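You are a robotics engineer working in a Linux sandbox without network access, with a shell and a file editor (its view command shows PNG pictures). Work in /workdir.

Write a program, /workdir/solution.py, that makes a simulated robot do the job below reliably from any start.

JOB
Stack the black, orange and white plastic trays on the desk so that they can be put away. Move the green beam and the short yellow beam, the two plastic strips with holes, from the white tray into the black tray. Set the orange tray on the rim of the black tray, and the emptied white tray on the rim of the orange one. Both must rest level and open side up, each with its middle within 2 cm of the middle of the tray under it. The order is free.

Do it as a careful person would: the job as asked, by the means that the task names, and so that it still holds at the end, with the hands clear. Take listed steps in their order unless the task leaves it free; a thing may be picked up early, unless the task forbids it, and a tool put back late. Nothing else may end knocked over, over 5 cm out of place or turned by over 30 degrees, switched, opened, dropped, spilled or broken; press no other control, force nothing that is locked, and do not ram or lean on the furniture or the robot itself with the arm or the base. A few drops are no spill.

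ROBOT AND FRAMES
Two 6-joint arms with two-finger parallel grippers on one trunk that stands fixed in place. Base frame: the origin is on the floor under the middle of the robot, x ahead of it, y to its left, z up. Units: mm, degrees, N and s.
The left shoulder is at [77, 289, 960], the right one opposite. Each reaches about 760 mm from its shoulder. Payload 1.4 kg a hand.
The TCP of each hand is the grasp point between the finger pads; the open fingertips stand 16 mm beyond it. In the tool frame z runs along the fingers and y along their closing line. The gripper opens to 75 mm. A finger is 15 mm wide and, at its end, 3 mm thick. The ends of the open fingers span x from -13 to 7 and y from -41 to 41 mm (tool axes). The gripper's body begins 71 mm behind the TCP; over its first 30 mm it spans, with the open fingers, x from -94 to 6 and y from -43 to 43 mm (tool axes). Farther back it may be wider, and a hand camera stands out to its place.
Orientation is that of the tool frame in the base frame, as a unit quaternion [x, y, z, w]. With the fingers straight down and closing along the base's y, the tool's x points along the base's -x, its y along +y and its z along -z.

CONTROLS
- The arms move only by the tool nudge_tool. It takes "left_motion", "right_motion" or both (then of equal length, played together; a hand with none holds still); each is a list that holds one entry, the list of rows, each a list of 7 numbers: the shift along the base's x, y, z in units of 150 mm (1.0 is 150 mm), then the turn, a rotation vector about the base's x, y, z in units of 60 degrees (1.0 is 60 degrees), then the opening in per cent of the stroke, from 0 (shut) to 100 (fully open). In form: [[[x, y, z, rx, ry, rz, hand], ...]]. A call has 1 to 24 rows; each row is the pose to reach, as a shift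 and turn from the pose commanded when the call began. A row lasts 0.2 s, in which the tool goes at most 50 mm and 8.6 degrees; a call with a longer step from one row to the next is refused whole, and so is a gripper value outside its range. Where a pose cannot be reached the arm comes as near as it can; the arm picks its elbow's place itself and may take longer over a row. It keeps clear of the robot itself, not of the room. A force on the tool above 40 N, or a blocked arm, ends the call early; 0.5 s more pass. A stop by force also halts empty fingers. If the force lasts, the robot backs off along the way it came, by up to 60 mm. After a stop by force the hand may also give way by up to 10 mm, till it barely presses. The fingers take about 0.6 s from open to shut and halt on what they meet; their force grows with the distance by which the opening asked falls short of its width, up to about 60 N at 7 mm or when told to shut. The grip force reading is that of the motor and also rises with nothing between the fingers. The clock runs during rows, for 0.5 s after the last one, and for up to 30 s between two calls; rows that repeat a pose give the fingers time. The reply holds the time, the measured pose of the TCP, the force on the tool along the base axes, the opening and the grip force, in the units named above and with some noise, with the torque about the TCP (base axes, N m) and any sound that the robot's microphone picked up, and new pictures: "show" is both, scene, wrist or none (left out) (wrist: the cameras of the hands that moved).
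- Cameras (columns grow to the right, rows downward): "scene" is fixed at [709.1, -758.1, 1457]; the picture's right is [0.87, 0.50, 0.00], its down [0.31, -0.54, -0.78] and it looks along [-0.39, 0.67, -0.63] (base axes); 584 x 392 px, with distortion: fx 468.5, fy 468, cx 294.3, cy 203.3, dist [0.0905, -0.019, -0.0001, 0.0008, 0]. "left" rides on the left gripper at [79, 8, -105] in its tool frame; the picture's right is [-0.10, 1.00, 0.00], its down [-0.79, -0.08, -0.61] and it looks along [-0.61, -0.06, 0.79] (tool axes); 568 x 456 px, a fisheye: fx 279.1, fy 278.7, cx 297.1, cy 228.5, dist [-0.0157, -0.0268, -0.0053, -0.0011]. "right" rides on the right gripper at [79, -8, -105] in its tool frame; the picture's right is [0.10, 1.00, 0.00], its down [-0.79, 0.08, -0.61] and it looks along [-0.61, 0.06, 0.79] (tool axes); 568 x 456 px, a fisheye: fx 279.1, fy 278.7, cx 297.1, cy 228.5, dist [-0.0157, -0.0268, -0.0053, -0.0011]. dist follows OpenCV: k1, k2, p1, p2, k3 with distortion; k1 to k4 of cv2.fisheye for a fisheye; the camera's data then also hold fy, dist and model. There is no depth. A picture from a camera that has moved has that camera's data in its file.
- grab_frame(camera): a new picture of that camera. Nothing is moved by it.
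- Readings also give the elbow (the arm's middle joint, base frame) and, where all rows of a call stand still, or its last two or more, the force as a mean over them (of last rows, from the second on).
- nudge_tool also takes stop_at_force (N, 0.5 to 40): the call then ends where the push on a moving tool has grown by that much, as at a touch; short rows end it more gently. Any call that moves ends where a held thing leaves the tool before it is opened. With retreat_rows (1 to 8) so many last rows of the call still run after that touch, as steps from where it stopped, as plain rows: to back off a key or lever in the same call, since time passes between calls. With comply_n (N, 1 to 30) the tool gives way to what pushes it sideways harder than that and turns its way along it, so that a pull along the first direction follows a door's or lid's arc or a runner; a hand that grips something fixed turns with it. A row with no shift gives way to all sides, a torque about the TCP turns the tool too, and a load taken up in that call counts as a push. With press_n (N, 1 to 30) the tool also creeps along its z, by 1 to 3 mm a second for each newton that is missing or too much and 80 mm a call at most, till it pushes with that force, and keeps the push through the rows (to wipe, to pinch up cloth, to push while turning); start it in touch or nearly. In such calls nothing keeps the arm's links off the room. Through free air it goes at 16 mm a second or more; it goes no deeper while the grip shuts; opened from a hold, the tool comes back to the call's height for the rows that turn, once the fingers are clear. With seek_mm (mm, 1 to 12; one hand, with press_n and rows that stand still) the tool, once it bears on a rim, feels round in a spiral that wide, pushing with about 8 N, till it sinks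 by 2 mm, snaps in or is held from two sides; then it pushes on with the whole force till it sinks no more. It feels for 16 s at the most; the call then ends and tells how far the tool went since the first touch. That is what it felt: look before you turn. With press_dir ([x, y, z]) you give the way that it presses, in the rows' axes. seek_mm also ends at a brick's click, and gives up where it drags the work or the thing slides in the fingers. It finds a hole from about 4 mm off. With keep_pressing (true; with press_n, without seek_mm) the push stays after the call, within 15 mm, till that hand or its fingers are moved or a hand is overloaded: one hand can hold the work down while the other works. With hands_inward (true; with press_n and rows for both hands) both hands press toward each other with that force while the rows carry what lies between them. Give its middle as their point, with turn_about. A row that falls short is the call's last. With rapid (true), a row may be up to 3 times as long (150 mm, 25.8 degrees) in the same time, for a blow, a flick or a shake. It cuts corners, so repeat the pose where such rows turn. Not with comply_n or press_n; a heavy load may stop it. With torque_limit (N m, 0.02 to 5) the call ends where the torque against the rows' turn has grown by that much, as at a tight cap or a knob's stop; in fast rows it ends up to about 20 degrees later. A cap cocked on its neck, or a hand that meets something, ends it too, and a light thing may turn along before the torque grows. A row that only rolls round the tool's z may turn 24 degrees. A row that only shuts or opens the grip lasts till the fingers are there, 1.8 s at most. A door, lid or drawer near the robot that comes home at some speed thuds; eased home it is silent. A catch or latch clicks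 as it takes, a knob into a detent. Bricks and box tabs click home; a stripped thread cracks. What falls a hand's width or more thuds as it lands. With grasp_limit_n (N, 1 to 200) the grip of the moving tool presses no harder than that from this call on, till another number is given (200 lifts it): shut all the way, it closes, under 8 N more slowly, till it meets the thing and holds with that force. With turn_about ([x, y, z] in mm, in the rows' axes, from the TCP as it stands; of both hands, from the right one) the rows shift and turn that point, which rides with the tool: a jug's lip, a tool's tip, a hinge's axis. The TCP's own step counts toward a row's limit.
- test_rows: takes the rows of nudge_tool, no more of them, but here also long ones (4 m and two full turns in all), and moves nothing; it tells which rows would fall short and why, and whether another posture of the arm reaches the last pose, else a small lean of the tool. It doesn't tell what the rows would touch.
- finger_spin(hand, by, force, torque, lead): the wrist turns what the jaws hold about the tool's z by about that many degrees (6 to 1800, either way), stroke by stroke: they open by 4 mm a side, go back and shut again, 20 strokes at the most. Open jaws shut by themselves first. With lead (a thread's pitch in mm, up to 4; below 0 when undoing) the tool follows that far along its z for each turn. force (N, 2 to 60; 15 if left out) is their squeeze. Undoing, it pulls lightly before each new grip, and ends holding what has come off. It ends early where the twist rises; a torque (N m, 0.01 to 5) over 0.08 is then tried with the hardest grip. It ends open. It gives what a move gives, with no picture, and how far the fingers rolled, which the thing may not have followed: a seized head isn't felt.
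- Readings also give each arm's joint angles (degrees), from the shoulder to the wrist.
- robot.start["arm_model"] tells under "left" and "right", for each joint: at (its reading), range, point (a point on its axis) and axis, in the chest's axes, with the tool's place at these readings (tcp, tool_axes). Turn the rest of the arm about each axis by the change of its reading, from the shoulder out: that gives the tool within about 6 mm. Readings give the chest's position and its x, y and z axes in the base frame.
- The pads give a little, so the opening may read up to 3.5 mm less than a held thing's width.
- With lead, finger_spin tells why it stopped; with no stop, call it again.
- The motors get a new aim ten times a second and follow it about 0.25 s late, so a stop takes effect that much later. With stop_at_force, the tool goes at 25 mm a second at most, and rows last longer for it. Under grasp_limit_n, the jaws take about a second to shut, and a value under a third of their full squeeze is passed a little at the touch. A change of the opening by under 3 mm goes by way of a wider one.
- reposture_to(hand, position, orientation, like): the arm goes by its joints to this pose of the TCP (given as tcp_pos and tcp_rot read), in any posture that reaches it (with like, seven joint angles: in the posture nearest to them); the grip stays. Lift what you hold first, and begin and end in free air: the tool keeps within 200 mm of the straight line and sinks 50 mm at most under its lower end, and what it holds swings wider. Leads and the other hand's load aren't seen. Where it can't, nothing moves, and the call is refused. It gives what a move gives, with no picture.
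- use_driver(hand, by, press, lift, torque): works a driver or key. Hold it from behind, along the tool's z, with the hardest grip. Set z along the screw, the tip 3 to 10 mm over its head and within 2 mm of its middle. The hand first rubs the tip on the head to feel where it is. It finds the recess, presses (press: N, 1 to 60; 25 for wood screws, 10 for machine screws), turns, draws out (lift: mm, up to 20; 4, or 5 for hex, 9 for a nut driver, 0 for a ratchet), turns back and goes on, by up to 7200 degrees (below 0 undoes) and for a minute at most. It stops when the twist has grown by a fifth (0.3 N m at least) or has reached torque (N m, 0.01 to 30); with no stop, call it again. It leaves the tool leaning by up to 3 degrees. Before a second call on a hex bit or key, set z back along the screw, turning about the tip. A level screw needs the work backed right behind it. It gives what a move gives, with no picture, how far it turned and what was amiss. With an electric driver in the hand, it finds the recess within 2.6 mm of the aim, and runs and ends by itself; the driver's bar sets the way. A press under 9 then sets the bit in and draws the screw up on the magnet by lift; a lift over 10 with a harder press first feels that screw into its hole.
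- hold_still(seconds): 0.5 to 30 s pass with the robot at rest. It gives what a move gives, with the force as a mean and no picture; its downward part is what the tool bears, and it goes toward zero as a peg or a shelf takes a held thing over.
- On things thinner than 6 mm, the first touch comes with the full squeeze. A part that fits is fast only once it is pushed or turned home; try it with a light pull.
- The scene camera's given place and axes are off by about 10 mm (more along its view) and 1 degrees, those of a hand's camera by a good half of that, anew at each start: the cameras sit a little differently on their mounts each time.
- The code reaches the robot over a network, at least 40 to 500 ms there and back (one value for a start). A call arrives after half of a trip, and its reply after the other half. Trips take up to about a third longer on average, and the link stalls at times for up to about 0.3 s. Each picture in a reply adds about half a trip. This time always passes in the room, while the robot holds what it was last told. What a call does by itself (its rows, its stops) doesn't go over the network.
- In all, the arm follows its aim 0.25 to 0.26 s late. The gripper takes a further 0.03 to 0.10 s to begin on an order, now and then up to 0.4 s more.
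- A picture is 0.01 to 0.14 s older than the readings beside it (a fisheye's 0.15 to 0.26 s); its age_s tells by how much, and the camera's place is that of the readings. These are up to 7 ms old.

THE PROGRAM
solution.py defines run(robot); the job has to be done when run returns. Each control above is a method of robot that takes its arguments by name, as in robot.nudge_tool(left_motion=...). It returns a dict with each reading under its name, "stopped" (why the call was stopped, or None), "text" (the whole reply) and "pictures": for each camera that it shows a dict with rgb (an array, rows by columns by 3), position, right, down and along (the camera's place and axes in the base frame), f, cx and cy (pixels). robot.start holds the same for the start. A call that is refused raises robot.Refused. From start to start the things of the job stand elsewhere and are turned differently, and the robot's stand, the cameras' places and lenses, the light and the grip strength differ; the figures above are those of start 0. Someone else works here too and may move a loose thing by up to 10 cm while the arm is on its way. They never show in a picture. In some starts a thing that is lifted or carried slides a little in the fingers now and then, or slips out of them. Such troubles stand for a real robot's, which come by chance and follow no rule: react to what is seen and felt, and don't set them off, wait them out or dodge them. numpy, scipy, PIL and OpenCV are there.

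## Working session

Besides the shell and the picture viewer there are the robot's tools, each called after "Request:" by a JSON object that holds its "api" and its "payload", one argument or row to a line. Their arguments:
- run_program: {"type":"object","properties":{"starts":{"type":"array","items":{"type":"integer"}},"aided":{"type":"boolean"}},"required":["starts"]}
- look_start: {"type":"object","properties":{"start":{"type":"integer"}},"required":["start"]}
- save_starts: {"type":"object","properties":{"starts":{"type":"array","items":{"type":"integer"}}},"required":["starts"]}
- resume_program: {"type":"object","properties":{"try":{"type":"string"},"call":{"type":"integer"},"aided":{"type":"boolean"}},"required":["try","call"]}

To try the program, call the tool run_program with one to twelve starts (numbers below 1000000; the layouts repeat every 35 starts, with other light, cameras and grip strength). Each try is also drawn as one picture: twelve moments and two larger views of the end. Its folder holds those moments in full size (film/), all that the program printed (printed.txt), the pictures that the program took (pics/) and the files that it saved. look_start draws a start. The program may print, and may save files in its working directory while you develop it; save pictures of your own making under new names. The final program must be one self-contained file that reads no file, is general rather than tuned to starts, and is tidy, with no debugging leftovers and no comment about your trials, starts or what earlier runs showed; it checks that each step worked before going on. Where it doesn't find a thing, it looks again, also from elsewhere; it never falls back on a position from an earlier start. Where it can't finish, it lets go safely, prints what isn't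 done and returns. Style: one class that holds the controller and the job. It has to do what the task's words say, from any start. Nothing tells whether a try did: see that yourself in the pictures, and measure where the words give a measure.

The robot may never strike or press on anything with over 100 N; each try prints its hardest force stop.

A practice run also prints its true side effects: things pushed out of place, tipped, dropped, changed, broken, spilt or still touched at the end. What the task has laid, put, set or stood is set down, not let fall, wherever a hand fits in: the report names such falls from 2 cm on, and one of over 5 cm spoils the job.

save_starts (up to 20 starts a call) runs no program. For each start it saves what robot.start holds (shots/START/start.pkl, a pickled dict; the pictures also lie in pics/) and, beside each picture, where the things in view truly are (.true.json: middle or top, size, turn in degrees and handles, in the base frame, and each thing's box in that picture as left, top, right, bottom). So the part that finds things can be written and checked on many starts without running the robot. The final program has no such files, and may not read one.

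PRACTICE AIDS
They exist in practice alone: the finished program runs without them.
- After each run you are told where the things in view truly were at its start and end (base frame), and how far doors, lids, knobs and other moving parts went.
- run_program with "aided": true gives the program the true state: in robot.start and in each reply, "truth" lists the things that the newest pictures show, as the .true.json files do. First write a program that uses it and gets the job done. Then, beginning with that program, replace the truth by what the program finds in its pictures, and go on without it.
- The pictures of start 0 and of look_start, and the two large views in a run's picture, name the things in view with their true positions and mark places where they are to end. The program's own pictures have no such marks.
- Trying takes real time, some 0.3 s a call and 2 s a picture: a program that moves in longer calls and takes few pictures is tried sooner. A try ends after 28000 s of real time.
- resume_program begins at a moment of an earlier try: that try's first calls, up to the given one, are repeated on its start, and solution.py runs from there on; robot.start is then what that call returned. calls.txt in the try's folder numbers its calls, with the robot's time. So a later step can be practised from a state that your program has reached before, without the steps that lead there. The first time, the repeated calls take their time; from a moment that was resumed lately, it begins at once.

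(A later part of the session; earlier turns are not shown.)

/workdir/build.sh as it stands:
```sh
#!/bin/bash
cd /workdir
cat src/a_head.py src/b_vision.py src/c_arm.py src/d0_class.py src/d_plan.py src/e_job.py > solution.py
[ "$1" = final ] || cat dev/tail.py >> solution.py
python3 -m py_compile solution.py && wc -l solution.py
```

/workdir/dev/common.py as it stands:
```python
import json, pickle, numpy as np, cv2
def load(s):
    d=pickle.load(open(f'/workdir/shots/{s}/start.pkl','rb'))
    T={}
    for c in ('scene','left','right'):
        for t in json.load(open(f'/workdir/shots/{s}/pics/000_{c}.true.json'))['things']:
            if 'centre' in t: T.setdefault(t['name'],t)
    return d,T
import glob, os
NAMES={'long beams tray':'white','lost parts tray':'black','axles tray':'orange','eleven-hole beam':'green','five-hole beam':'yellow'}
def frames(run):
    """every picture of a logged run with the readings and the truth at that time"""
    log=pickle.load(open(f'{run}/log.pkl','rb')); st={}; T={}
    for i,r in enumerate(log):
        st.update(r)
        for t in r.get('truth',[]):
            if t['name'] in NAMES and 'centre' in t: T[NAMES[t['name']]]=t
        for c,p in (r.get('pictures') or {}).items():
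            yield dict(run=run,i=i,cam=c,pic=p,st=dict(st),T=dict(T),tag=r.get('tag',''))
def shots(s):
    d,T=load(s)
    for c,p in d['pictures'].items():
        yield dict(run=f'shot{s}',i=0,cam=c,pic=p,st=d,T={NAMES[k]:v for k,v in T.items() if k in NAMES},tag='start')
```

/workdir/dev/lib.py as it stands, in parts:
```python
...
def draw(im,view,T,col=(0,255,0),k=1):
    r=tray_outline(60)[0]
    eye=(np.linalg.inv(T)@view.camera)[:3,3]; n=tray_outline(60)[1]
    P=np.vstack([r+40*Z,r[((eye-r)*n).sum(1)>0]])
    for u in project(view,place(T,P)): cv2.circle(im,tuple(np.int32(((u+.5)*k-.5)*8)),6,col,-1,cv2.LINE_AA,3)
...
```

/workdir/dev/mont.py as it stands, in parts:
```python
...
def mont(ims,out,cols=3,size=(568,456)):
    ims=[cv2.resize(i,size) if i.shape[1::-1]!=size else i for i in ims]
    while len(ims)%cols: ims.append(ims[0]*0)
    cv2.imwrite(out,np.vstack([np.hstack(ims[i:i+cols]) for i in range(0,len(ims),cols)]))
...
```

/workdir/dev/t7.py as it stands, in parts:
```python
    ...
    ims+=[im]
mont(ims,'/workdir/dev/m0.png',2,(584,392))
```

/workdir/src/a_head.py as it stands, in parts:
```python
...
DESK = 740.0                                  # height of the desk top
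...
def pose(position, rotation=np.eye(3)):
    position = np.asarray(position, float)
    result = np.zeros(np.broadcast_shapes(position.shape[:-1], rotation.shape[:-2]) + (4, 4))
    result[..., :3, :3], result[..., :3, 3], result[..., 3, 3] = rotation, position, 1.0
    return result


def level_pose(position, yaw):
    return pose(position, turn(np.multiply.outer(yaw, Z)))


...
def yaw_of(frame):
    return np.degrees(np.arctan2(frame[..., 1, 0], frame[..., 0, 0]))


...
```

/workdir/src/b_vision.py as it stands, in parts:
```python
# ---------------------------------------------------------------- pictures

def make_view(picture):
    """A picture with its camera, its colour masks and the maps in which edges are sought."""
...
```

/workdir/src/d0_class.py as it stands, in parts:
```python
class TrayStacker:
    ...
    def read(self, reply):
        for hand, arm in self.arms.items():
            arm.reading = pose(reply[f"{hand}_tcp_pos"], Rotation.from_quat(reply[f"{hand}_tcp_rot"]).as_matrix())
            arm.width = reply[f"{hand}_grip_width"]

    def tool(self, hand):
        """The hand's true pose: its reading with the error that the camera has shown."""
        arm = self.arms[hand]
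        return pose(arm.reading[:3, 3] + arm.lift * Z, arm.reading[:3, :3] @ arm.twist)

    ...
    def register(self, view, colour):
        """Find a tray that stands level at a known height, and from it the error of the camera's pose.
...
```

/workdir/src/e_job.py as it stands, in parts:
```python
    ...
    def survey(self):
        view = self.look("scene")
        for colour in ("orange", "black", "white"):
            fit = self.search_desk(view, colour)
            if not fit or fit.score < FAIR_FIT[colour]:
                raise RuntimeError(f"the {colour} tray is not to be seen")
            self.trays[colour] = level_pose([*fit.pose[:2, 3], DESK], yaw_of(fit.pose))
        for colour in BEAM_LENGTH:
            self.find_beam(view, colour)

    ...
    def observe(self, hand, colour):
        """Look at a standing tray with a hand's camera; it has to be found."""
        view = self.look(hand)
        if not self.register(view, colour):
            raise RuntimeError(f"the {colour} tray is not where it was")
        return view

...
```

```bash
cd /workdir && python3 - <<'E'
p='src/e_job.py'; s=open(p).read()
s=s.replace('''            self.trays[colour] = level_pose([*fit.pose[:2, 3], DESK], yaw_of(fit.pose))
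''','''            sight = fit.pose[:3, 3] - view.camera[:3, 3]
            self.trays[colour] = level_pose(fit.pose[:3, 3] + sight * (DESK - fit.pose[2, 3]) / sight[2], yaw_of(fit.pose))
''')
open(p,'w').write(s)
E
./build.sh
```

```text
1018 solution.py
```

Request:
{"api": "run_program", "payload": {
  "starts": [0],
  "aided": true
}}

```text
start 0: the program ran to its end; ended at 26 s after 8 calls; force stops 0; side effects: none; picture: runs/005_start0/film.png
truly, at the start (base frame, mm): eleven-hole beam middle [550.0, -230.0, 749.0], turned -90.0 degrees; lost parts tray top [603.0, -3.0, 743.0], turned 124.0 degrees; five-hole beam middle [505.0, -230.0, 749.0], turned -90.0 degrees; axles tray middle [530.0, 311.0, 760.0], turned -90.0 degrees; lost parts tray middle [603.0, -3.0, 760.0], turned 124.0 degrees; long beams tray middle [530.0, -230.0, 760.0], turned -90.0 degrees; main keyboard first control key middle [437.0, -519.0, 757.0], slid to -0.0 (shut 0.0, open 4.0); main keyboard first system key middle [443.0, -542.0, 757.0], slid to -0.0 (shut 0.0, open 4.0); main keyboard first shift key middle [458.0, -523.0, 757.0], slid to -0.0 (shut 0.0, open 4.0); main keyboard first alt key middle [450.0, -565.0, 757.0], slid to -0.0 (shut 0.0, open 4.0); main keyboard caps lock key middle [475.0, -513.0, 757.0], slid to -0.0 (shut 0.0, open 4.0); main keyboard letter z key middle [466.0, -553.0, 757.0], slid to -0.0 (shut 0.0, open 4.0); main keyboard letter a key middle [482.0, -539.0, 757.0], slid to -0.0 (shut 0.0, open 4.0); main keyboard letter x key middle [472.0, -571.0, 757.0], slid to -0.0 (shut 0.0, open 4.0); main keyboard tab key middle [492.0, -506.0, 757.0], slid to -0.0 (shut 0.0, open 4.0); main keyboard letter s key middle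 [487.0, -557.0, 757.0], slid to -0.0 (shut 0.0, open 4.0)
truly, at the end (base frame, mm): eleven-hole beam middle [550.0, -230.0, 749.0], turned -90.0 degrees; lost parts tray top [603.0, -3.0, 743.0], turned 124.0 degrees; five-hole beam middle [505.0, -230.0, 749.0], turned -90.0 degrees; axles tray middle [530.0, 311.0, 760.0], turned -90.0 degrees; lost parts tray middle [603.0, -3.0, 760.0], turned 124.0 degrees; long beams tray middle [530.0, -230.0, 760.0], turned -90.0 degrees; red ball middle [570.0, -418.0, 766.0], turned -90.0 degrees; spare mouse second button middle [796.0, -260.0, 764.0], slid to -0.0 (shut 0.0, open 1.0); main keyboard escape key middle [535.0, -489.0, 757.0], slid to -0.0 (shut 0.0, open 4.0); spare mouse middle [807.0, -232.0, 758.0], turned -174.0 degrees; spare mouse wheel middle [810.0, -260.0, 764.0], turned to -0.0 degrees (shut 0.0, open 360.0); main keyboard grave key middle [509.0, -496.0, 757.0], slid to -0.0 (shut 0.0, open 4.0); main keyboard tab key middle [492.0, -506.0, 757.0], slid to -0.0 (shut 0.0, open 4.0); spare mouse main button middle [825.0, -257.0, 764.0], slid to -0.0 (shut 0.0, open 1.0); main keyboard digit one key middle [515.0, -514.0, 757.0], slid to -0.0 (shut 0.0, open 4.0); main keyboard caps lock key middle [475.0, -513.0, 757.0], slid to -0.0 (shut 0.0, open 4.0)
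truly, parts that move: main keyboard first control key slides from 0 (shut) to 4 (open) mm: -0 at the start, -0 to -0 on the way, -0 at the end; main keyboard first system key slides from 0 (shut) to 4 (open) mm: -0 at the start, -0 to -0 on the way, -0 at the end; main keyboard first shift key slides from 0 (shut) to 4 (open) mm: -0 at the start, -0 to -0 on the way, -0 at the end; main keyboard first alt key slides from 0 (shut) to 4 (open) mm: -0 at the start, -0 to -0 on the way, -0 at the end; main keyboard caps lock key slides from 0 (shut) to 4 (open) mm: -0 at the start, -0 to -0 on the way, -0 at the end; main keyboard letter z key slides from 0 (shut) to 4 (open) mm: -0 at the start, -0 to -0 on the way, -0 at the end; main keyboard letter a key slides from 0 (shut) to 4 (open) mm: -0 at the start, -0 to -0 on the way, -0 at the end; main keyboard letter x key slides from 0 (shut) to 4 (open) mm: -0 at the start, -0 to -0 on the way, -0 at the end
the white tray is not where it was
5)
  File "solution.py", line 858, in approach
    goal = aim(True)
  File "solution.py", line 879, in aim
    if anew and not self.find_beam(self.observe(hand, "white"), colour):
                                   ~~~~~~~~~~~~^^^^^^^^^^^^^^^
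  File "solution.py", line 841, in observe
    raise RuntimeError(f"the {colour} tray is not where it was")
RuntimeError: the white tray is not where it was
```

```bash
cd /workdir && cat runs/005_start0/trace.txt | head -40; ls runs/005_start0/pics; cat > dev/show.py <<'E'
"""show.py run [call numbers]: the pictures of a run with the fits drawn"""
from lib import *
run=sys.argv[1]; run=run if '/' in run else sorted(glob.glob(f'/workdir/runs/{run}*'))[-1]
want=[int(a) for a in sys.argv[2:]]
log=pickle.load(open(f'{run}/log.pkl','rb')); ims=[]
for i,r in enumerate(log):
    if i==0 or (want and i not in want): continue
    for c,p in (r.get('pictures') or {}).items():
        v=make_view(p); im=np.ascontiguousarray(p['rgb'][:,:,::-1]); txt=f'{i} {c}'
        for col,P,cam,sc,hid in r.get('fits',[]):
            v.camera=cam; draw(im,v,P,{'white':(255,0,255),'black':(0,255,0),'orange':(255,255,0)}[col]); txt+=' %s%.2f'%(col[0],sc)
        cv2.putText(im,txt,(5,20),0,0.6,(0,255,255),2); ims.append(im)
n=len(ims); mont(ims[:12],'/workdir/dev/m0.png',1 if n==1 else 2 if n in(2,4) else 3)
E
cd dev; python3 show.py 005
```

```text
[1] look scene
  fit orange 0.68 1.00 [500.  359.6 704.4  90.3] tilt 0.3 [2.  9.4 6.1 0.5 0.6 0.9]
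  fit black 0.77 1.00 [582.9  26.3 711.5 124.2] tilt 0.1 [1.  4.9 4.4 0.6 0.5 0.6]
  fit white 0.74 1.00 [ 515.9 -221.9  732.6   90.9] tilt 0.3 [1.  2.8 3.5 0.6 0.6 0.5]
  beam green True [ 538.7 -228.1  744.   -88.6]
  beam yellow True [ 493.2 -228.8  744.   -87.7]
[2] t=9.1 right rows=17 p=[509.9, -211.7, 879.9] F=[-6.1, -1.8, -1.6] w=74.9
  miss [ 1.7  1.2 -0.8 -0.1 -0.  -0.1] ang [-0.3 11.5 -0. ]
[3] look right
  fit white 0.74 0.98 [ 529.5 -232.3  735.9   92. ] tilt 2.2 [0.5 0.3 0.5 0.6 0.4 0.4]
  register white True [ 531.7 -227.7  740.    90.9] twist [-1.7 -1.   1.5] lift 4.36
  fit orange 0.36 0.10 [519.8 322.4 740.7  91.2] tilt 0.1 [5.1 5.3 1.9 0.7 0.7 2.8]
  fit black 0.66 0.81 [601.9  -1.2 739.9 124.5] tilt 0.6 [1.3 2.  1.3 0.5 0.4 0.8]
  beam green True [ 552.3 -227.8  744.   -89.2]
  beam yellow True [ 507.4 -228.4  744.   -88.8]
  plan right green [ 8.3 -0.2 17. ] [180.   39.1  -1.1] 4.08
[4] t=19.2 right rows=24 p=[552.5, -236.4, 807.3] F=[-1.4, 0.0, 2.0] w=32.0
  miss [-0.3  0.3  1.3  0.1  0.  -0.2] ang [90.8 39.1 -1.1]
[5] look right
  fit white 0.61 0.83 [ 527.4 -227.4  740.1   91.4] tilt 2.2 [0.2 0.5 0.3 0.2 0.5 0.2]
  fit white 0.61 0.83 [ 526.8 -227.   739.9   90.8] tilt 1.8 [0.3 0.5 0.3 0.2 0.5 0.3]
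  register white True [ 530.1 -226.7  740.    91.2] twist [ 0.1 -1.5  0.3] lift 5.09
  beam green True [ 550.4 -224.4  744.   -88.4]
[6] t=24.2 right rows=9 p=[549.0, -230.8, 763.6] F=[-3.5, 0.0, 1.0] w=32.0
  miss [ 1.4 -2.   2.3  0.1 -0.1 -0.3] ang [91.6 39.1 -1.1]
[7] look right
  fit white 0.50 0.75 [ 531.6 -219.6  739.1   91.9] tilt 0.7 [0.8 0.3 0.3 0.1 0.3 0.5]
  fit white 0.53 0.75 [ 528.9 -221.1  740.1   91.6] tilt 0.2 [1.1 0.4 0.2 0.2 0.5 0.5]
  register white False [ 530.1 -226.7  740.    91.2] twist [ 0.1 -1.5  0.3] lift 5.09
PRINT the white tray is not where it was
[8] look scene
Traceback (most recent call last):
  File "solution.py", line 1014, in run
    try: _run(_Proxy(robot))
         ~~~~^^^^^^^^^^^^^^^
  File "solution.py", line 972, in run
    TrayStacker(robot).run()
    ~~~~~~~~~~~~~~~~~~~~~~^^
  File "solution.py", line 954, in run
    self.retry(self.move_beam, colour)
000_left.json
000_left.png
000_right.json
000_right.png
000_scene.json
000_scene.png
001_scene.json
001_scene.png
004_right.json
004_right.png
007_right.json
007_right.png
009_right.json
009_right.png
011_scene.json
011_scene.png
```

View /workdir/dev/m0.png

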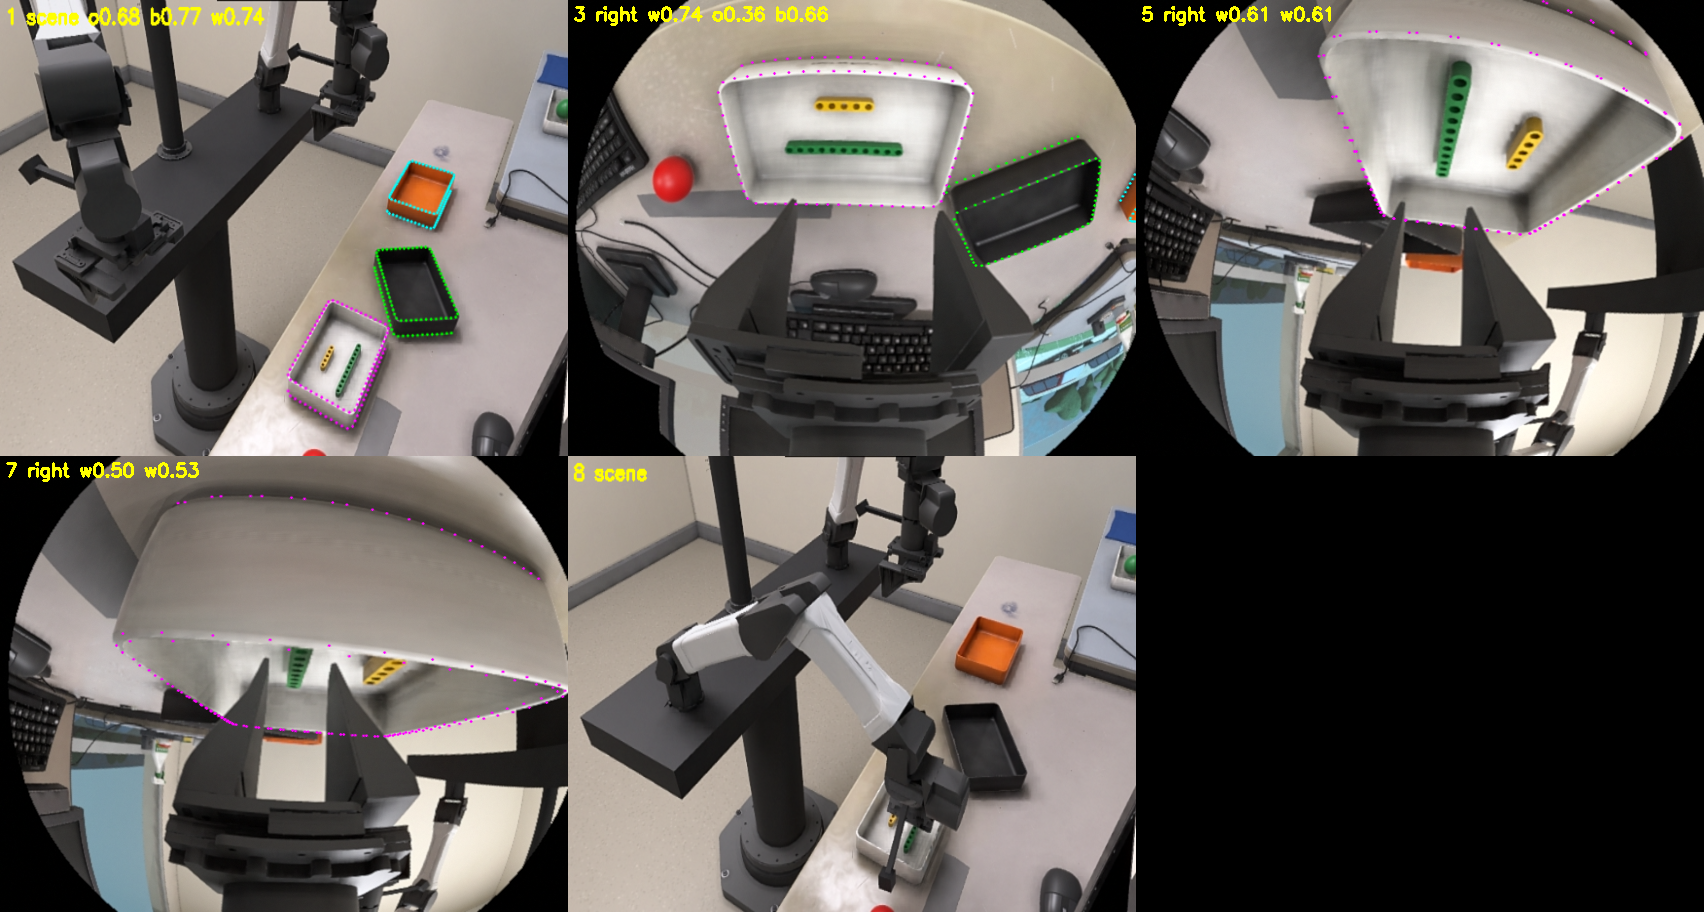

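```bash
cd /workdir && python3 - <<'E'
p='src/e_job.py'; s=open(p).read()
s=s.replace('''        if not self.register(view, colour):
            raise RuntimeError(f"the {colour} tray is not where it was")
''','''        if not self.register(view, colour) and self.tool(hand)[2, 3] > self.trays[colour][2, 3] + 60:
            raise RuntimeError(f"the {colour} tray is not where it was")
''')
open(p,'w').write(s)
E
./build.sh
```

```text
1018 solution.py
```

Request:
{"api": "run_program", "payload": {
  "starts": [0],
  "aided": true
}}

```text
start 0: the program ran to its end; ended at 196 s after 100 calls; force stops 0; side effects: none; picture: runs/006_start0/film.png
truly, at the start (base frame, mm): eleven-hole beam middle [550.0, -230.0, 749.0], turned -90.0 degrees; lost parts tray top [603.0, -3.0, 743.0], turned 124.0 degrees; five-hole beam middle [505.0, -230.0, 749.0], turned -90.0 degrees; axles tray middle [530.0, 311.0, 760.0], turned -90.0 degrees; lost parts tray middle [603.0, -3.0, 760.0], turned 124.0 degrees; long beams tray middle [530.0, -230.0, 760.0], turned -90.0 degrees; main keyboard first control key middle [437.0, -519.0, 757.0], slid to -0.0 (shut 0.0, open 4.0); main keyboard first system key middle [443.0, -542.0, 757.0], slid to -0.0 (shut 0.0, open 4.0); main keyboard first shift key middle [458.0, -523.0, 757.0], slid to -0.0 (shut 0.0, open 4.0); main keyboard first alt key middle [450.0, -565.0, 757.0], slid to -0.0 (shut 0.0, open 4.0); main keyboard caps lock key middle [475.0, -513.0, 757.0], slid to -0.0 (shut 0.0, open 4.0); main keyboard letter z key middle [466.0, -553.0, 757.0], slid to -0.0 (shut 0.0, open 4.0); main keyboard letter a key middle [482.0, -539.0, 757.0], slid to -0.0 (shut 0.0, open 4.0); main keyboard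 letter x key middle [472.0, -571.0, 757.0], slid to -0.0 (shut 0.0, open 4.0); main keyboard tab key middle [492.0, -506.0, 757.0], slid to -0.0 (shut 0.0, open 4.0); main keyboard letter s key middle [487.0, -557.0, 757.0], slid to -0.0 (shut 0.0, open 4.0)
truly, at the end (base frame, mm): eleven-hole beam middle [591.0, 25.0, 749.0], turned -173.0 degrees; lost parts tray top [604.0, -2.0, 743.0], turned 123.0 degrees; axles tray middle [615.0, -2.0, 800.0], turned -156.0 degrees; lost parts tray middle [604.0, -2.0, 760.0], turned 123.0 degrees; long beams tray middle [612.0, 1.0, 840.0], turned -93.0 degrees; main keyboard first control key middle [437.0, -519.0, 757.0], slid to -0.0 (shut 0.0, open 4.0); main keyboard first shift key middle [458.0, -523.0, 757.0], slid to -0.0 (shut 0.0, open 4.0); main keyboard caps lock key middle [475.0, -513.0, 757.0], slid to -0.0 (shut 0.0, open 4.0); main keyboard first system key middle [443.0, -542.0, 757.0], slid to -0.0 (shut 0.0, open 4.0); main keyboard tab key middle [492.0, -506.0, 757.0], slid to -0.0 (shut 0.0, open 4.0); main keyboard grave key middle [509.0, -496.0, 757.0], slid to -0.0 (shut 0.0, open 4.0); red ball middle [570.0, -418.0, 766.0], turned -90.0 degrees; main keyboard letter a key middle [482.0, -539.0, 757.0], slid to -0.0 (shut 0.0, open 4.0); main keyboard letter z key middle [466.0, -553.0, 757.0], slid to -0.0 (shut 0.0, open 4.0); main keyboard letter q key middle [499.0, -529.0, 757.0], slid to -0.0 (shut 0.0, open 4.0); main keyboard escape key middle [535.0, -489.0, 757.0], slid to -0.0 (shut 0.0, open 4.0)
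truly, parts that move: main keyboard first control key slides from 0 (shut) to 4 (open) mm: -0 at the start, -0 to -0 on the way, -0 at the end; main keyboard first system key slides from 0 (shut) to 4 (open) mm: -0 at the start, -0 to -0 on the way, -0 at the end; main keyboard first shift key slides from 0 (shut) to 4 (open) mm: -0 at the start, -0 to -0 on the way, -0 at the end; main keyboard first alt key slides from 0 (shut) to 4 (open) mm: -0 at the start, -0 to -0 on the way, -0 at the end; main keyboard caps lock key slides from 0 (shut) to 4 (open) mm: -0 at the start, -0 to -0 on the way, -0 at the end; main keyboard letter z key slides from 0 (shut) to 4 (open) mm: -0 at the start, -0 to -0 on the way, -0 at the end; main keyboard letter a key slides from 0 (shut) to 4 (open) mm: -0 at the start, -0 to -0 on the way, -0 at the end; main keyboard letter x key slides from 0 (shut) to 4 (open) mm: -0 at the start, -0 to -0 on the way, -0 at the end
the thing has been moved
```

```bash
cd /workdir && cut -c1-150 runs/006_start0/trace.txt | grep -v "look\|  fit" | sed -n '8,200p'
```

```text
  plan right green [12.1 -0.5 17.2] [180.   37.9  -2.7] 4.35
[4] t=20.2 right rows=24 p=[550.9, -239.7, 805.3] F=[-4.1, 0.5, 1.3] w=32.0
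  miss [ 1.  -0.4  3.5  0.2 -0.3 -0.1] ang [90.9 37.9 -2.7]
  register white True [ 529.4 -226.6  740.    90.9] twist [-0.3 -1.1  0.5] lift 5.36
  beam green True [ 550.3 -225.2  744.   -88.4]
[6] t=24.5 right rows=8 p=[549.3, -234.7, 765.9] F=[-2.1, -0.1, 1.3] w=32.0
  miss [ 0.9 -2.6 -0.  -0.2  0.2 -0.2] ang [91.6 37.9 -2.7]
  register white True [ 528.8 -221.6  740.    91.3] twist [ 0.  -1.6  0.5] lift 4.80
  beam green True [ 550.  -221.2  744.   -88.4]
[8] t=27.4 right rows=4 p=[551.0, -233.6, 758.3] F=[-5.6, -0.6, 2.3] w=32.0
  miss [-1.1  0.2 -1.9 -0.3  0.2  0.1] ang [91.6 37.9 -2.7]
[9] t=28.7 right rows=2 p=[551.8, -233.3, 758.2] F=[-6.4, -0.5, 1.8] w=8.1
[11] t=31.7 right rows=6 p=[553.7, -233.1, 812.9] F=[4.7, -0.3, -2.3] w=8.1
  miss [-2.   0.1 -1.   0.   0.1 -0.2] ang [91.4 38.  -2.7]
[12] t=36.2 right rows=19 p=[573.2, 17.6, 810.4] F=[-6.5, -4.3, 1.1] w=8.1
  miss [ 0.2  1.5  1.4 -0.  -0.   0.1] ang [ 5.5 40.   4.2]
  register black True [607.9   1.6 740.  124. ] twist [-1.6 -0.5  1.6] lift 3.59
[14] t=39.8 right rows=9 p=[578.8, 23.8, 771.2] F=[-2.2, -1.9, 2.6] w=8.1
  miss [ 1.  -1.2 -0.2  0.3  0.  -0.2] ang [ 5.1 40.   4.2]
  register black True [611.6   4.6 740.  124. ] twist [-1.6 -0.2  1.6] lift 3.30
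[16] t=42.4 right rows=4 p=[584.8, 24.4, 762.6] F=[-5.5, -2.9, 3.4] w=8.1
  miss [-1.4  1.2 -5.3 -0.2  0.2  0.3] ang [ 5.  40.   4.2]
[17] t=44.1 right rows=2 p=[584.7, 24.8, 763.1] F=[-0.7, -0.5, -0.3] w=22.5
[18] t=46.2 right rows=7 p=[586.1, 24.3, 826.7] F=[-0.5, 0.1, -2.2] w=22.5
  miss [-1.4  0.5  0.4 -0.1  0.1  0.2] ang [ 4.6 40.2  4.4]
  register black True [610.1  -0.7 740.  123.8] twist [-1.7 -0.3  1.5] lift 2.62
  beam green True [ 603.2   28.2  744.  -172.3]
[20] t=50.6 right rows=12 p=[520.6, -217.9, 886.6] F=[2.6, 0.8, -2.2] w=74.7
  miss [-0.3  0.1 -3.1 -0.1  0.6  0.3] ang [ 3.9 13.6 -0. ]
  register white True [ 536.2 -229.8  740.    90.9] twist [-1.7 -1.1  1.2] lift 3.94
  beam green True [ 602.6   32.   744.  -170.6]
  beam yellow True [ 512.7 -230.4  744.   -87.8]
  plan right yellow [ 6.6  0.3 17.1] [180.   38.5   1.7] 3.19
[22] t=58.3 right rows=13 p=[519.1, -228.7, 855.8] F=[-3.7, 0.0, 1.4] w=31.8
[23] t=61.5 right rows=12 p=[513.7, -238.3, 807.8] F=[-0.5, 0.8, 1.4] w=31.8
  miss [-0.4  1.3  1.3  0.1  0.2  0.2] ang [92.2 38.5  1.7]
  register white True [ 533.4 -225.4  740.    91.4] twist [ 0.1 -1.1  0.2] lift 5.62
  beam yellow True [ 508.8 -225.4  744.   -86.2]
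[25] t=65.1 right rows=9 p=[509.5, -231.6, 767.6] F=[0.2, -1.1, 1.2] w=31.8
  miss [ 0.  -0.4 -2.2 -0.2 -0.1 -0. ] ang [93.8 38.5  1.7]
  register white True [ 530.5 -220.   740.    91.4] twist [-0.2 -1.2  0.4] lift 5.09
  beam yellow True [ 507.2 -220.7  744.   -85.7]
[27] t=68.1 right rows=4 p=[509.7, -228.5, 757.6] F=[2.3, -2.3, 3.5] w=31.9
  miss [-1.6  1.2 -1.6 -0.3 -0.2  0. ] ang [94.3 38.5  1.7]
[28] t=69.3 right rows=2 p=[511.3, -227.5, 757.5] F=[3.0, -1.2, 3.9] w=8.6
[30] t=72.4 right rows=6 p=[511.6, -227.7, 809.5] F=[0.2, -1.0, -2.3] w=8.6
  miss [-0.6  0.3  2.   0.1 -0.  -0.1] ang [94.5 38.9  1.3]
[31] t=76.1 right rows=15 p=[589.7, -15.4, 807.0] F=[-6.6, -3.4, 1.5] w=8.6
  miss [ 0.7  0.2  3.1  0.  -0.2 -0.1] ang [34.4 39.3 -1.1]
  register black True [608.6   3.7 740.  123.9] twist [-1.2 -1.2  1.3] lift 4.73
[33] t=79.5 right rows=8 p=[595.4, -10.7, 768.2] F=[0.5, 0.1, 2.4] w=8.6
  miss [-0.2 -0.1  0.3 -0.   0.  -0.1] ang [34.5 39.3 -1.1]
  register black True [612.7   5.7 740.  124. ] twist [-1.2 -1.   1.3] lift 4.04
[35] t=82.0 right rows=4 p=[601.9, -7.2, 759.3] F=[-5.4, -3.1, 2.7] w=8.6
  miss [-2.6 -1.5 -4.1  0.   0.2 -0.2] ang [34.5 39.3 -1.1]
[36] t=83.7 right rows=2 p=[602.3, -7.7, 759.8] F=[-0.7, -0.6, 0.7] w=22.5
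[37] t=85.8 right rows=7 p=[602.1, -8.7, 825.8] F=[8.5, 4.7, -2.0] w=22.5
  miss [ 0.2  1.  -2.   0.1  0.2  0. ] ang [34.7 39.6 -1.1]
  register black True [609.2   2.6 740.  124. ] twist [-1.2 -1.   1.3] lift 3.59
  beam yellow True [ 612.1   -1.5  744.  -145.3]
[39] t=90.7 left rows=14 p=[505.2, 333.2, 875.9] F=[3.0, -0.9, 0.4] w=74.9
  miss [-2.3 -1.1  0.6 -0.   0.2  0.4] ang [ 0.2 12.8  0. ]
  register orange True [533.1 312.6 740.   90.3] twist [-0.   2.4  0.6] lift 3.74
  plan left orange black [-93.8  14.9  27. ] [-90.   32.8   0. ] 2.89
[41] t=95.6 left rows=9 p=[518.7, 218.4, 808.1] F=[0.9, 0.3, 2.1] w=36.1
  miss [0.  0.4 0.2 0.3 0.  0. ] ang [ 0.3 32.8  0. ]
[42] t=98.5 right rows=9 p=[611.4, -153.3, 913.2] F=[-3.6, 0.2, -3.1] w=75.0
  miss [ 1.5 -0.7 -1.  -0.1  0.1  0. ] ang [51.1 44.1 -0. ]
  register black True [608.5   4.7 740.  123.5] twist [-0.9 -1.6  1. ] lift 7.95
  register orange True [538.5 307.  740.   90.4] twist [-0.2  2.   0.7] lift 1.64
[45] t=103.4 left rows=8 p=[523.3, 212.3, 765.9] F=[0.0, 0.5, 1.4] w=36.1
  miss [ 0.9  0.8 -0.5 -0.  -0.2 -0.3] ang [ 0.4 32.8  0. ]
  register orange True [540.6 307.6 740.   90.5] twist [-0.   3.7  0.7] lift 2.22
[47] t=105.8 left rows=2 p=[523.7, 212.5, 765.7] F=[0.1, 0.1, 1.8] w=2.3
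[49] t=108.1 left rows=6 p=[522.7, 215.0, 817.8] F=[0.7, -0.4, -4.2] w=2.3
  miss [ 3.8 -1.3  5.   0.1 -1.3 -0.2] ang [ 0.5 32.8  0. ]
[51] t=112.1 left rows=15 p=[514.3, -19.0, 819.7] F=[-5.0, 3.2, 0.1] w=2.3
  miss [ 3.  -2.6  3.1 -0.5 -0.8 -0.4] ang [-64.9  32.8  -0. ]
  held 0.55 [-3.5 24.5 10.6 -1.4  1.   1.7]
[55] t=115.5 left rows=5 p=[515.1, -40.5, 822.3] F=[-5.9, 4.3, -0.5] w=2.3
  miss [ 1.1 -1.4  2.   0.1 -0.1 -0. ] ang [-66.8  31.1   1.1]
  held 0.58 [-0.5  2.4 14.6  0.2 -0.   0.1]
[57] t=117.8 left rows=3 p=[514.7, -42.9, 814.1] F=[-5.3, 4.1, -0.1] w=2.3
  miss [ 0.9  0.2  1.9 -0.1 -0.4  0.3] ang [-66.7  31.3   0.9]
  held 0.60 [-0.6  0.   5.1  0.2  0.3 -0.5]
[59] t=120.3 left rows=4 p=[517.9, -45.0, 808.0] F=[0.7, 0.9, 1.4] w=2.3
  miss [-2.3  1.3 -2.3  0.1  0.5  0. ] ang [-66.4  31.4   0.7]
  held 0.60 [ 3.  -0.5  0.3  0.1 -0.6 -0.2]
[61] t=122.6 left rows=2 p=[517.6, -45.1, 807.6] F=[-3.7, 2.8, 1.0] w=36.2
[62] t=124.6 left rows=6 p=[518.2, -48.4, 864.3] F=[-4.9, 3.0, -2.5] w=36.2
  miss [-0.6  3.3 -1.7  0.2  0.5  0.2] ang [-66.7  31.7   1.1]
[64] t=129.6 left rows=20 p=[331.8, 349.1, 931.2] F=[0.2, -0.4, -2.3] w=75.0
  miss [-1.8  0.9 -3.4 -0.4  1.   0.5] ang [ 0. 10.  0.]
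[65] t=132.5 right rows=11 p=[484.5, -209.4, 864.2] F=[-2.1, -0.8, 1.0] w=75.0
  miss [ 2.1  2.1  0.3  0.  -0.8  0.3] ang [42.8  5.5  0. ]
  register white True [ 533.  -227.8  740.    91.3] twist [-0.5 -0.9  1. ] lift 4.44
  plan right white orange [-93.8  15.9  27. ] [-90.   36.6   0. ] 3.17
[67] t=138.9 right rows=16 p=[520.8, -323.0, 808.8] F=[0.4, 0.6, 1.5] w=35.9
  miss [-1.5  1.1 -1.2 -0.1 -0.2  0.2] ang [ 1.3 36.6  0. ]
[68] t=143.0 left rows=15 p=[522.9, 84.3, 934.0] F=[-3.9, 2.1, -0.4] w=75.0
  miss [-0.6  0.2 -1.4  0.1  0.1 -0.1] ang [-12.6  27.3   0. ]
  register orange True [617.8 -10.1 780.   24.8] twist [-0.9  2.5  1. ] lift 1.42
  register white True [ 539.  -229.2  740.    90.8] twist [-1.3 -2.   1.1] lift 7.12
[71] t=148.1 right rows=8 p=[524.9, -323.3, 759.6] F=[0.2, 0.0, 2.4] w=35.9
  miss [-0.4  0.2  0.3 -0.  -0.1  0.2] ang [ 0.8 36.6  0. ]
  register white True [ 646.  -231.6  740.    91.8] twist [-1.  -4.9  1. ] lift -6.28
PRINT the thing has been moved
[73] t=151.6 right rows=7 p=[529.0, -323.7, 867.7] F=[-0.5, -0.2, -1.3] w=35.9
  miss [-3.6  0.3 -1.4  0.1  0.5 -0.1] ang [ 0.7 39.4 -0.2]
[74] t=153.7 right rows=7 p=[603.2, -239.1, 917.7] F=[-6.4, -1.7, -1.3] w=74.9
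  miss [-3.7 -0.9 -2.2 -0.2  0.4 -0.2] ang [ 3.5 35.4 -0. ]
  register white True [ 546.8 -235.9  740.    92.6] twist [ 0.2 -5.   0.2] lift 7.56
  plan right white orange [-93.8  17.5  27. ] [-90.   39.6   0. ] 3.67
[76] t=159.0 right rows=11 p=[531.1, -327.8, 804.5] F=[0.7, 0.3, 2.1] w=35.9
  miss [ 2.5 -2.6 -0.1  0.1  0.  -0.4] ang [ 2.6 39.6 -0. ]
[77] t=160.7 left rows=3 p=[541.1, 81.9, 940.9] F=[-5.8, 3.0, -1.6] w=75.0
  miss [-0.1  0.1 -0.4  0.2  0.2 -0. ] ang [-15.6  29.6  -0. ]
  register orange True [619.6  -7.4 780.   24.8] twist [-0.8  2.5  0.9] lift 0.82
  register white True [ 537.4 -228.3  740.    91.4] twist [-1.6 -2.3  0.6] lift 6.56
[80] t=165.2 right rows=9 p=[523.3, -321.1, 762.6] F=[0.6, -0.9, 2.0] w=35.9
  miss [-1.1 -1.3 -2.2  0.1  0.5  0.1] ang [ 1.4 39.6 -0. ]
  register white True [ 544.2 -225.7  740.    91.4] twist [-2.  -0.4  0.8] lift 7.78
[82] t=167.8 right rows=2 p=[522.3, -321.2, 760.3] F=[-1.3, -0.1, 2.2] w=2.3
[84] t=170.6 right rows=9 p=[524.9, -320.5, 851.3] F=[-0.5, -0.4, -3.2] w=2.3
  miss [ 4.1  0.6  5.9  0.6 -1.4 -0.2] ang [ 1.4 39.6  0. ]
[86] t=174.0 right rows=11 p=[594.8, -103.3, 852.5] F=[-6.8, -3.5, -0.7] w=2.3
  miss [ 2.9  3.1  4.7  0.5 -0.8 -0.3] ang [-2.7 39.6 -0. ]
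  held 0.68 [  0.5 -11.2   7.5  -0.4  -1.5  -0.6]
[90] t=177.4 right rows=4 p=[595.3, -93.0, 863.0] F=[-5.3, -3.9, -1.1] w=2.3
  miss [ 1.3  0.3  0.4  0.1 -0.   0.2] ang [-1.8 37.4  0. ]
  held 0.69 [ 0.8 -1.  18.2 -0.2  0.  -0.4]
[92] t=180.3 right rows=4 p=[593.5, -93.7, 850.3] F=[0.5, 0.2, 0.7] w=2.3
  miss [ 1.7  1.4  2.2  0.8 -0.6 -0.3] ang [-1.6 37.4  0.1]
  held 0.70 [-2.7 -1.8  4.  -0.8  0.3  0.2]
[94] t=183.1 right rows=4 p=[598.7, -92.1, 844.1] F=[0.6, -0.1, 1.3] w=2.3
  miss [-3.  -0.1 -2.1 -0.5  0.7  0.3] ang [-1.5 37.1  0.1]
  held 0.69 [ 2.1  2.1  0.4 -0.1 -0.4 -0.5]
[96] t=185.7 right rows=2 p=[598.7, -92.0, 844.0] F=[-0.3, -0.2, 1.1] w=36.1
[97] t=187.6 right rows=6 p=[603.2, -88.3, 906.2] F=[0.3, -0.3, -1.5] w=36.1
  miss [-4.5 -3.7 -7.2 -0.9  1.1 -0.1] ang [-2.2 37.8  0.7]
[99] t=191.8 left rows=16 p=[330.2, 350.5, 929.9] F=[3.3, -0.6, 1.2] w=75.0
  miss [-0.2 -0.5 -0.7 -0.1  0.1  0.3] ang [ 0. 10.  0.]
[100] t=195.9 right rows=17 p=[333.0, -350.1, 925.6] F=[1.6, -0.6, 0.4] w=75.0
  miss [-3.   0.1 -3.4 -0.   1.1  0.3] ang [ 0. 10.  0.]
cpu 52
```

View /workdir/runs/006_start0/film.png

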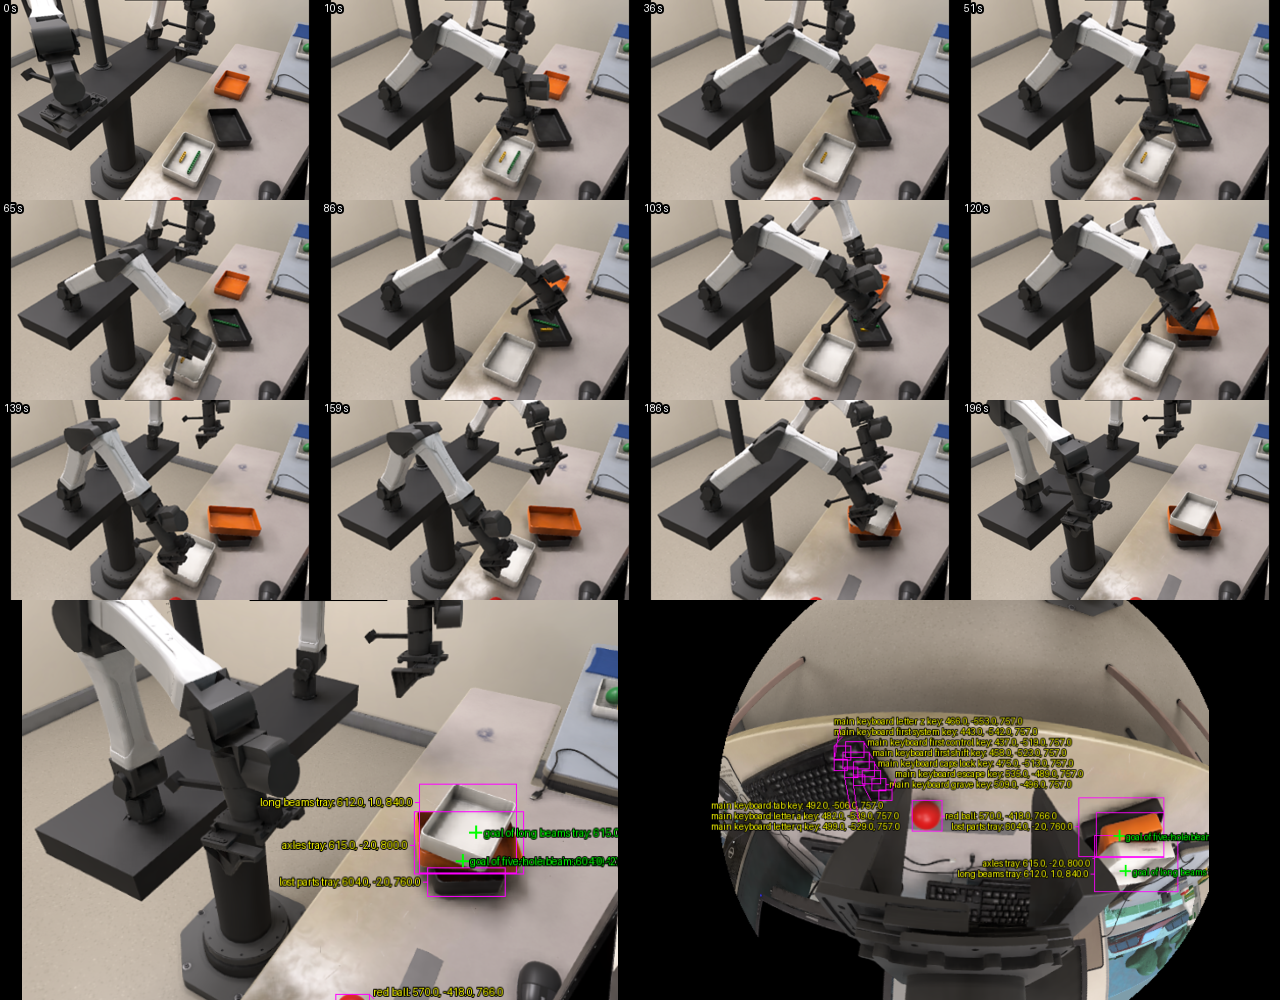

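```bash
cd /workdir/dev; python3 show.py 006 10 13 15 44 46 48 52 54 60 72 85 95; grep -A3 "^\[\(15\|46\|72\|81\|54\)\]" ../runs/006_start0/trace.txt | cut -c1-140
```

```text
[15] look right
  fit black 0.58 0.85 [611.7   4.6 740.4 123.9] tilt 0.3 [0.5 0.5 0.3 0.2 0.2 0.4]
  register black True [611.6   4.6 740.  124. ] twist [-1.6 -0.2  1.6] lift 3.30
[16] t=42.4 right rows=4 p=[584.8, 24.4, 762.6] F=[-5.5, -2.9, 3.4] w=8.1
--
[46] look left
  fit orange 0.55 0.74 [541.2 307.7 740.2  90.6] tilt 1.7 [0.9 0.3 0.5 0.3 0.3 0.4]
  register orange True [540.6 307.6 740.   90.5] twist [-0.   3.7  0.7] lift 2.22
[47] t=105.8 left rows=2 p=[523.7, 212.5, 765.7] F=[0.1, 0.1, 1.8] w=2.3
--
[54] look right
  fit orange 0.55 0.78 [605.   29.2 790.6  26.8] tilt 1.7 [1.2 2.7 1.2 0.5 0.4 1. ]
  fit black 0.50 0.54 [610.1   7.1 739.1 123.1] tilt 0.4 [1.3 1.8 1.6 0.6 0.5 0.7]
  held 0.55 [-3.5 24.5 10.6 -1.4  1.   1.7]
--
[72] look right
  fit white 0.57 0.66 [ 536.5 -226.8  741.9   91.1] tilt 2.3 [0.6 0.4 0.3 0.2 0.2 0.4]
  fit white 0.60 0.70 [ 645.2 -231.6  747.8   91.8] tilt 2.9 [2.7 1.5 0.4 0.2 0.3 1.7]
  register white True [ 646.  -231.6  740.    91.8] twist [-1.  -4.9  1. ] lift -6.28
--
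[81] look right
  fit white 0.63 0.84 [ 545.3 -226.   738.8   91.3] tilt 2.0 [0.7 0.3 0.3 0.2 0.2 0.4]
  register white True [ 544.2 -225.7  740.    91.4] twist [-2.  -0.4  0.8] lift 7.78
[82] t=167.8 right rows=2 p=[522.3, -321.2, 760.3] F=[-1.3, -0.1, 2.2] w=2.3
```

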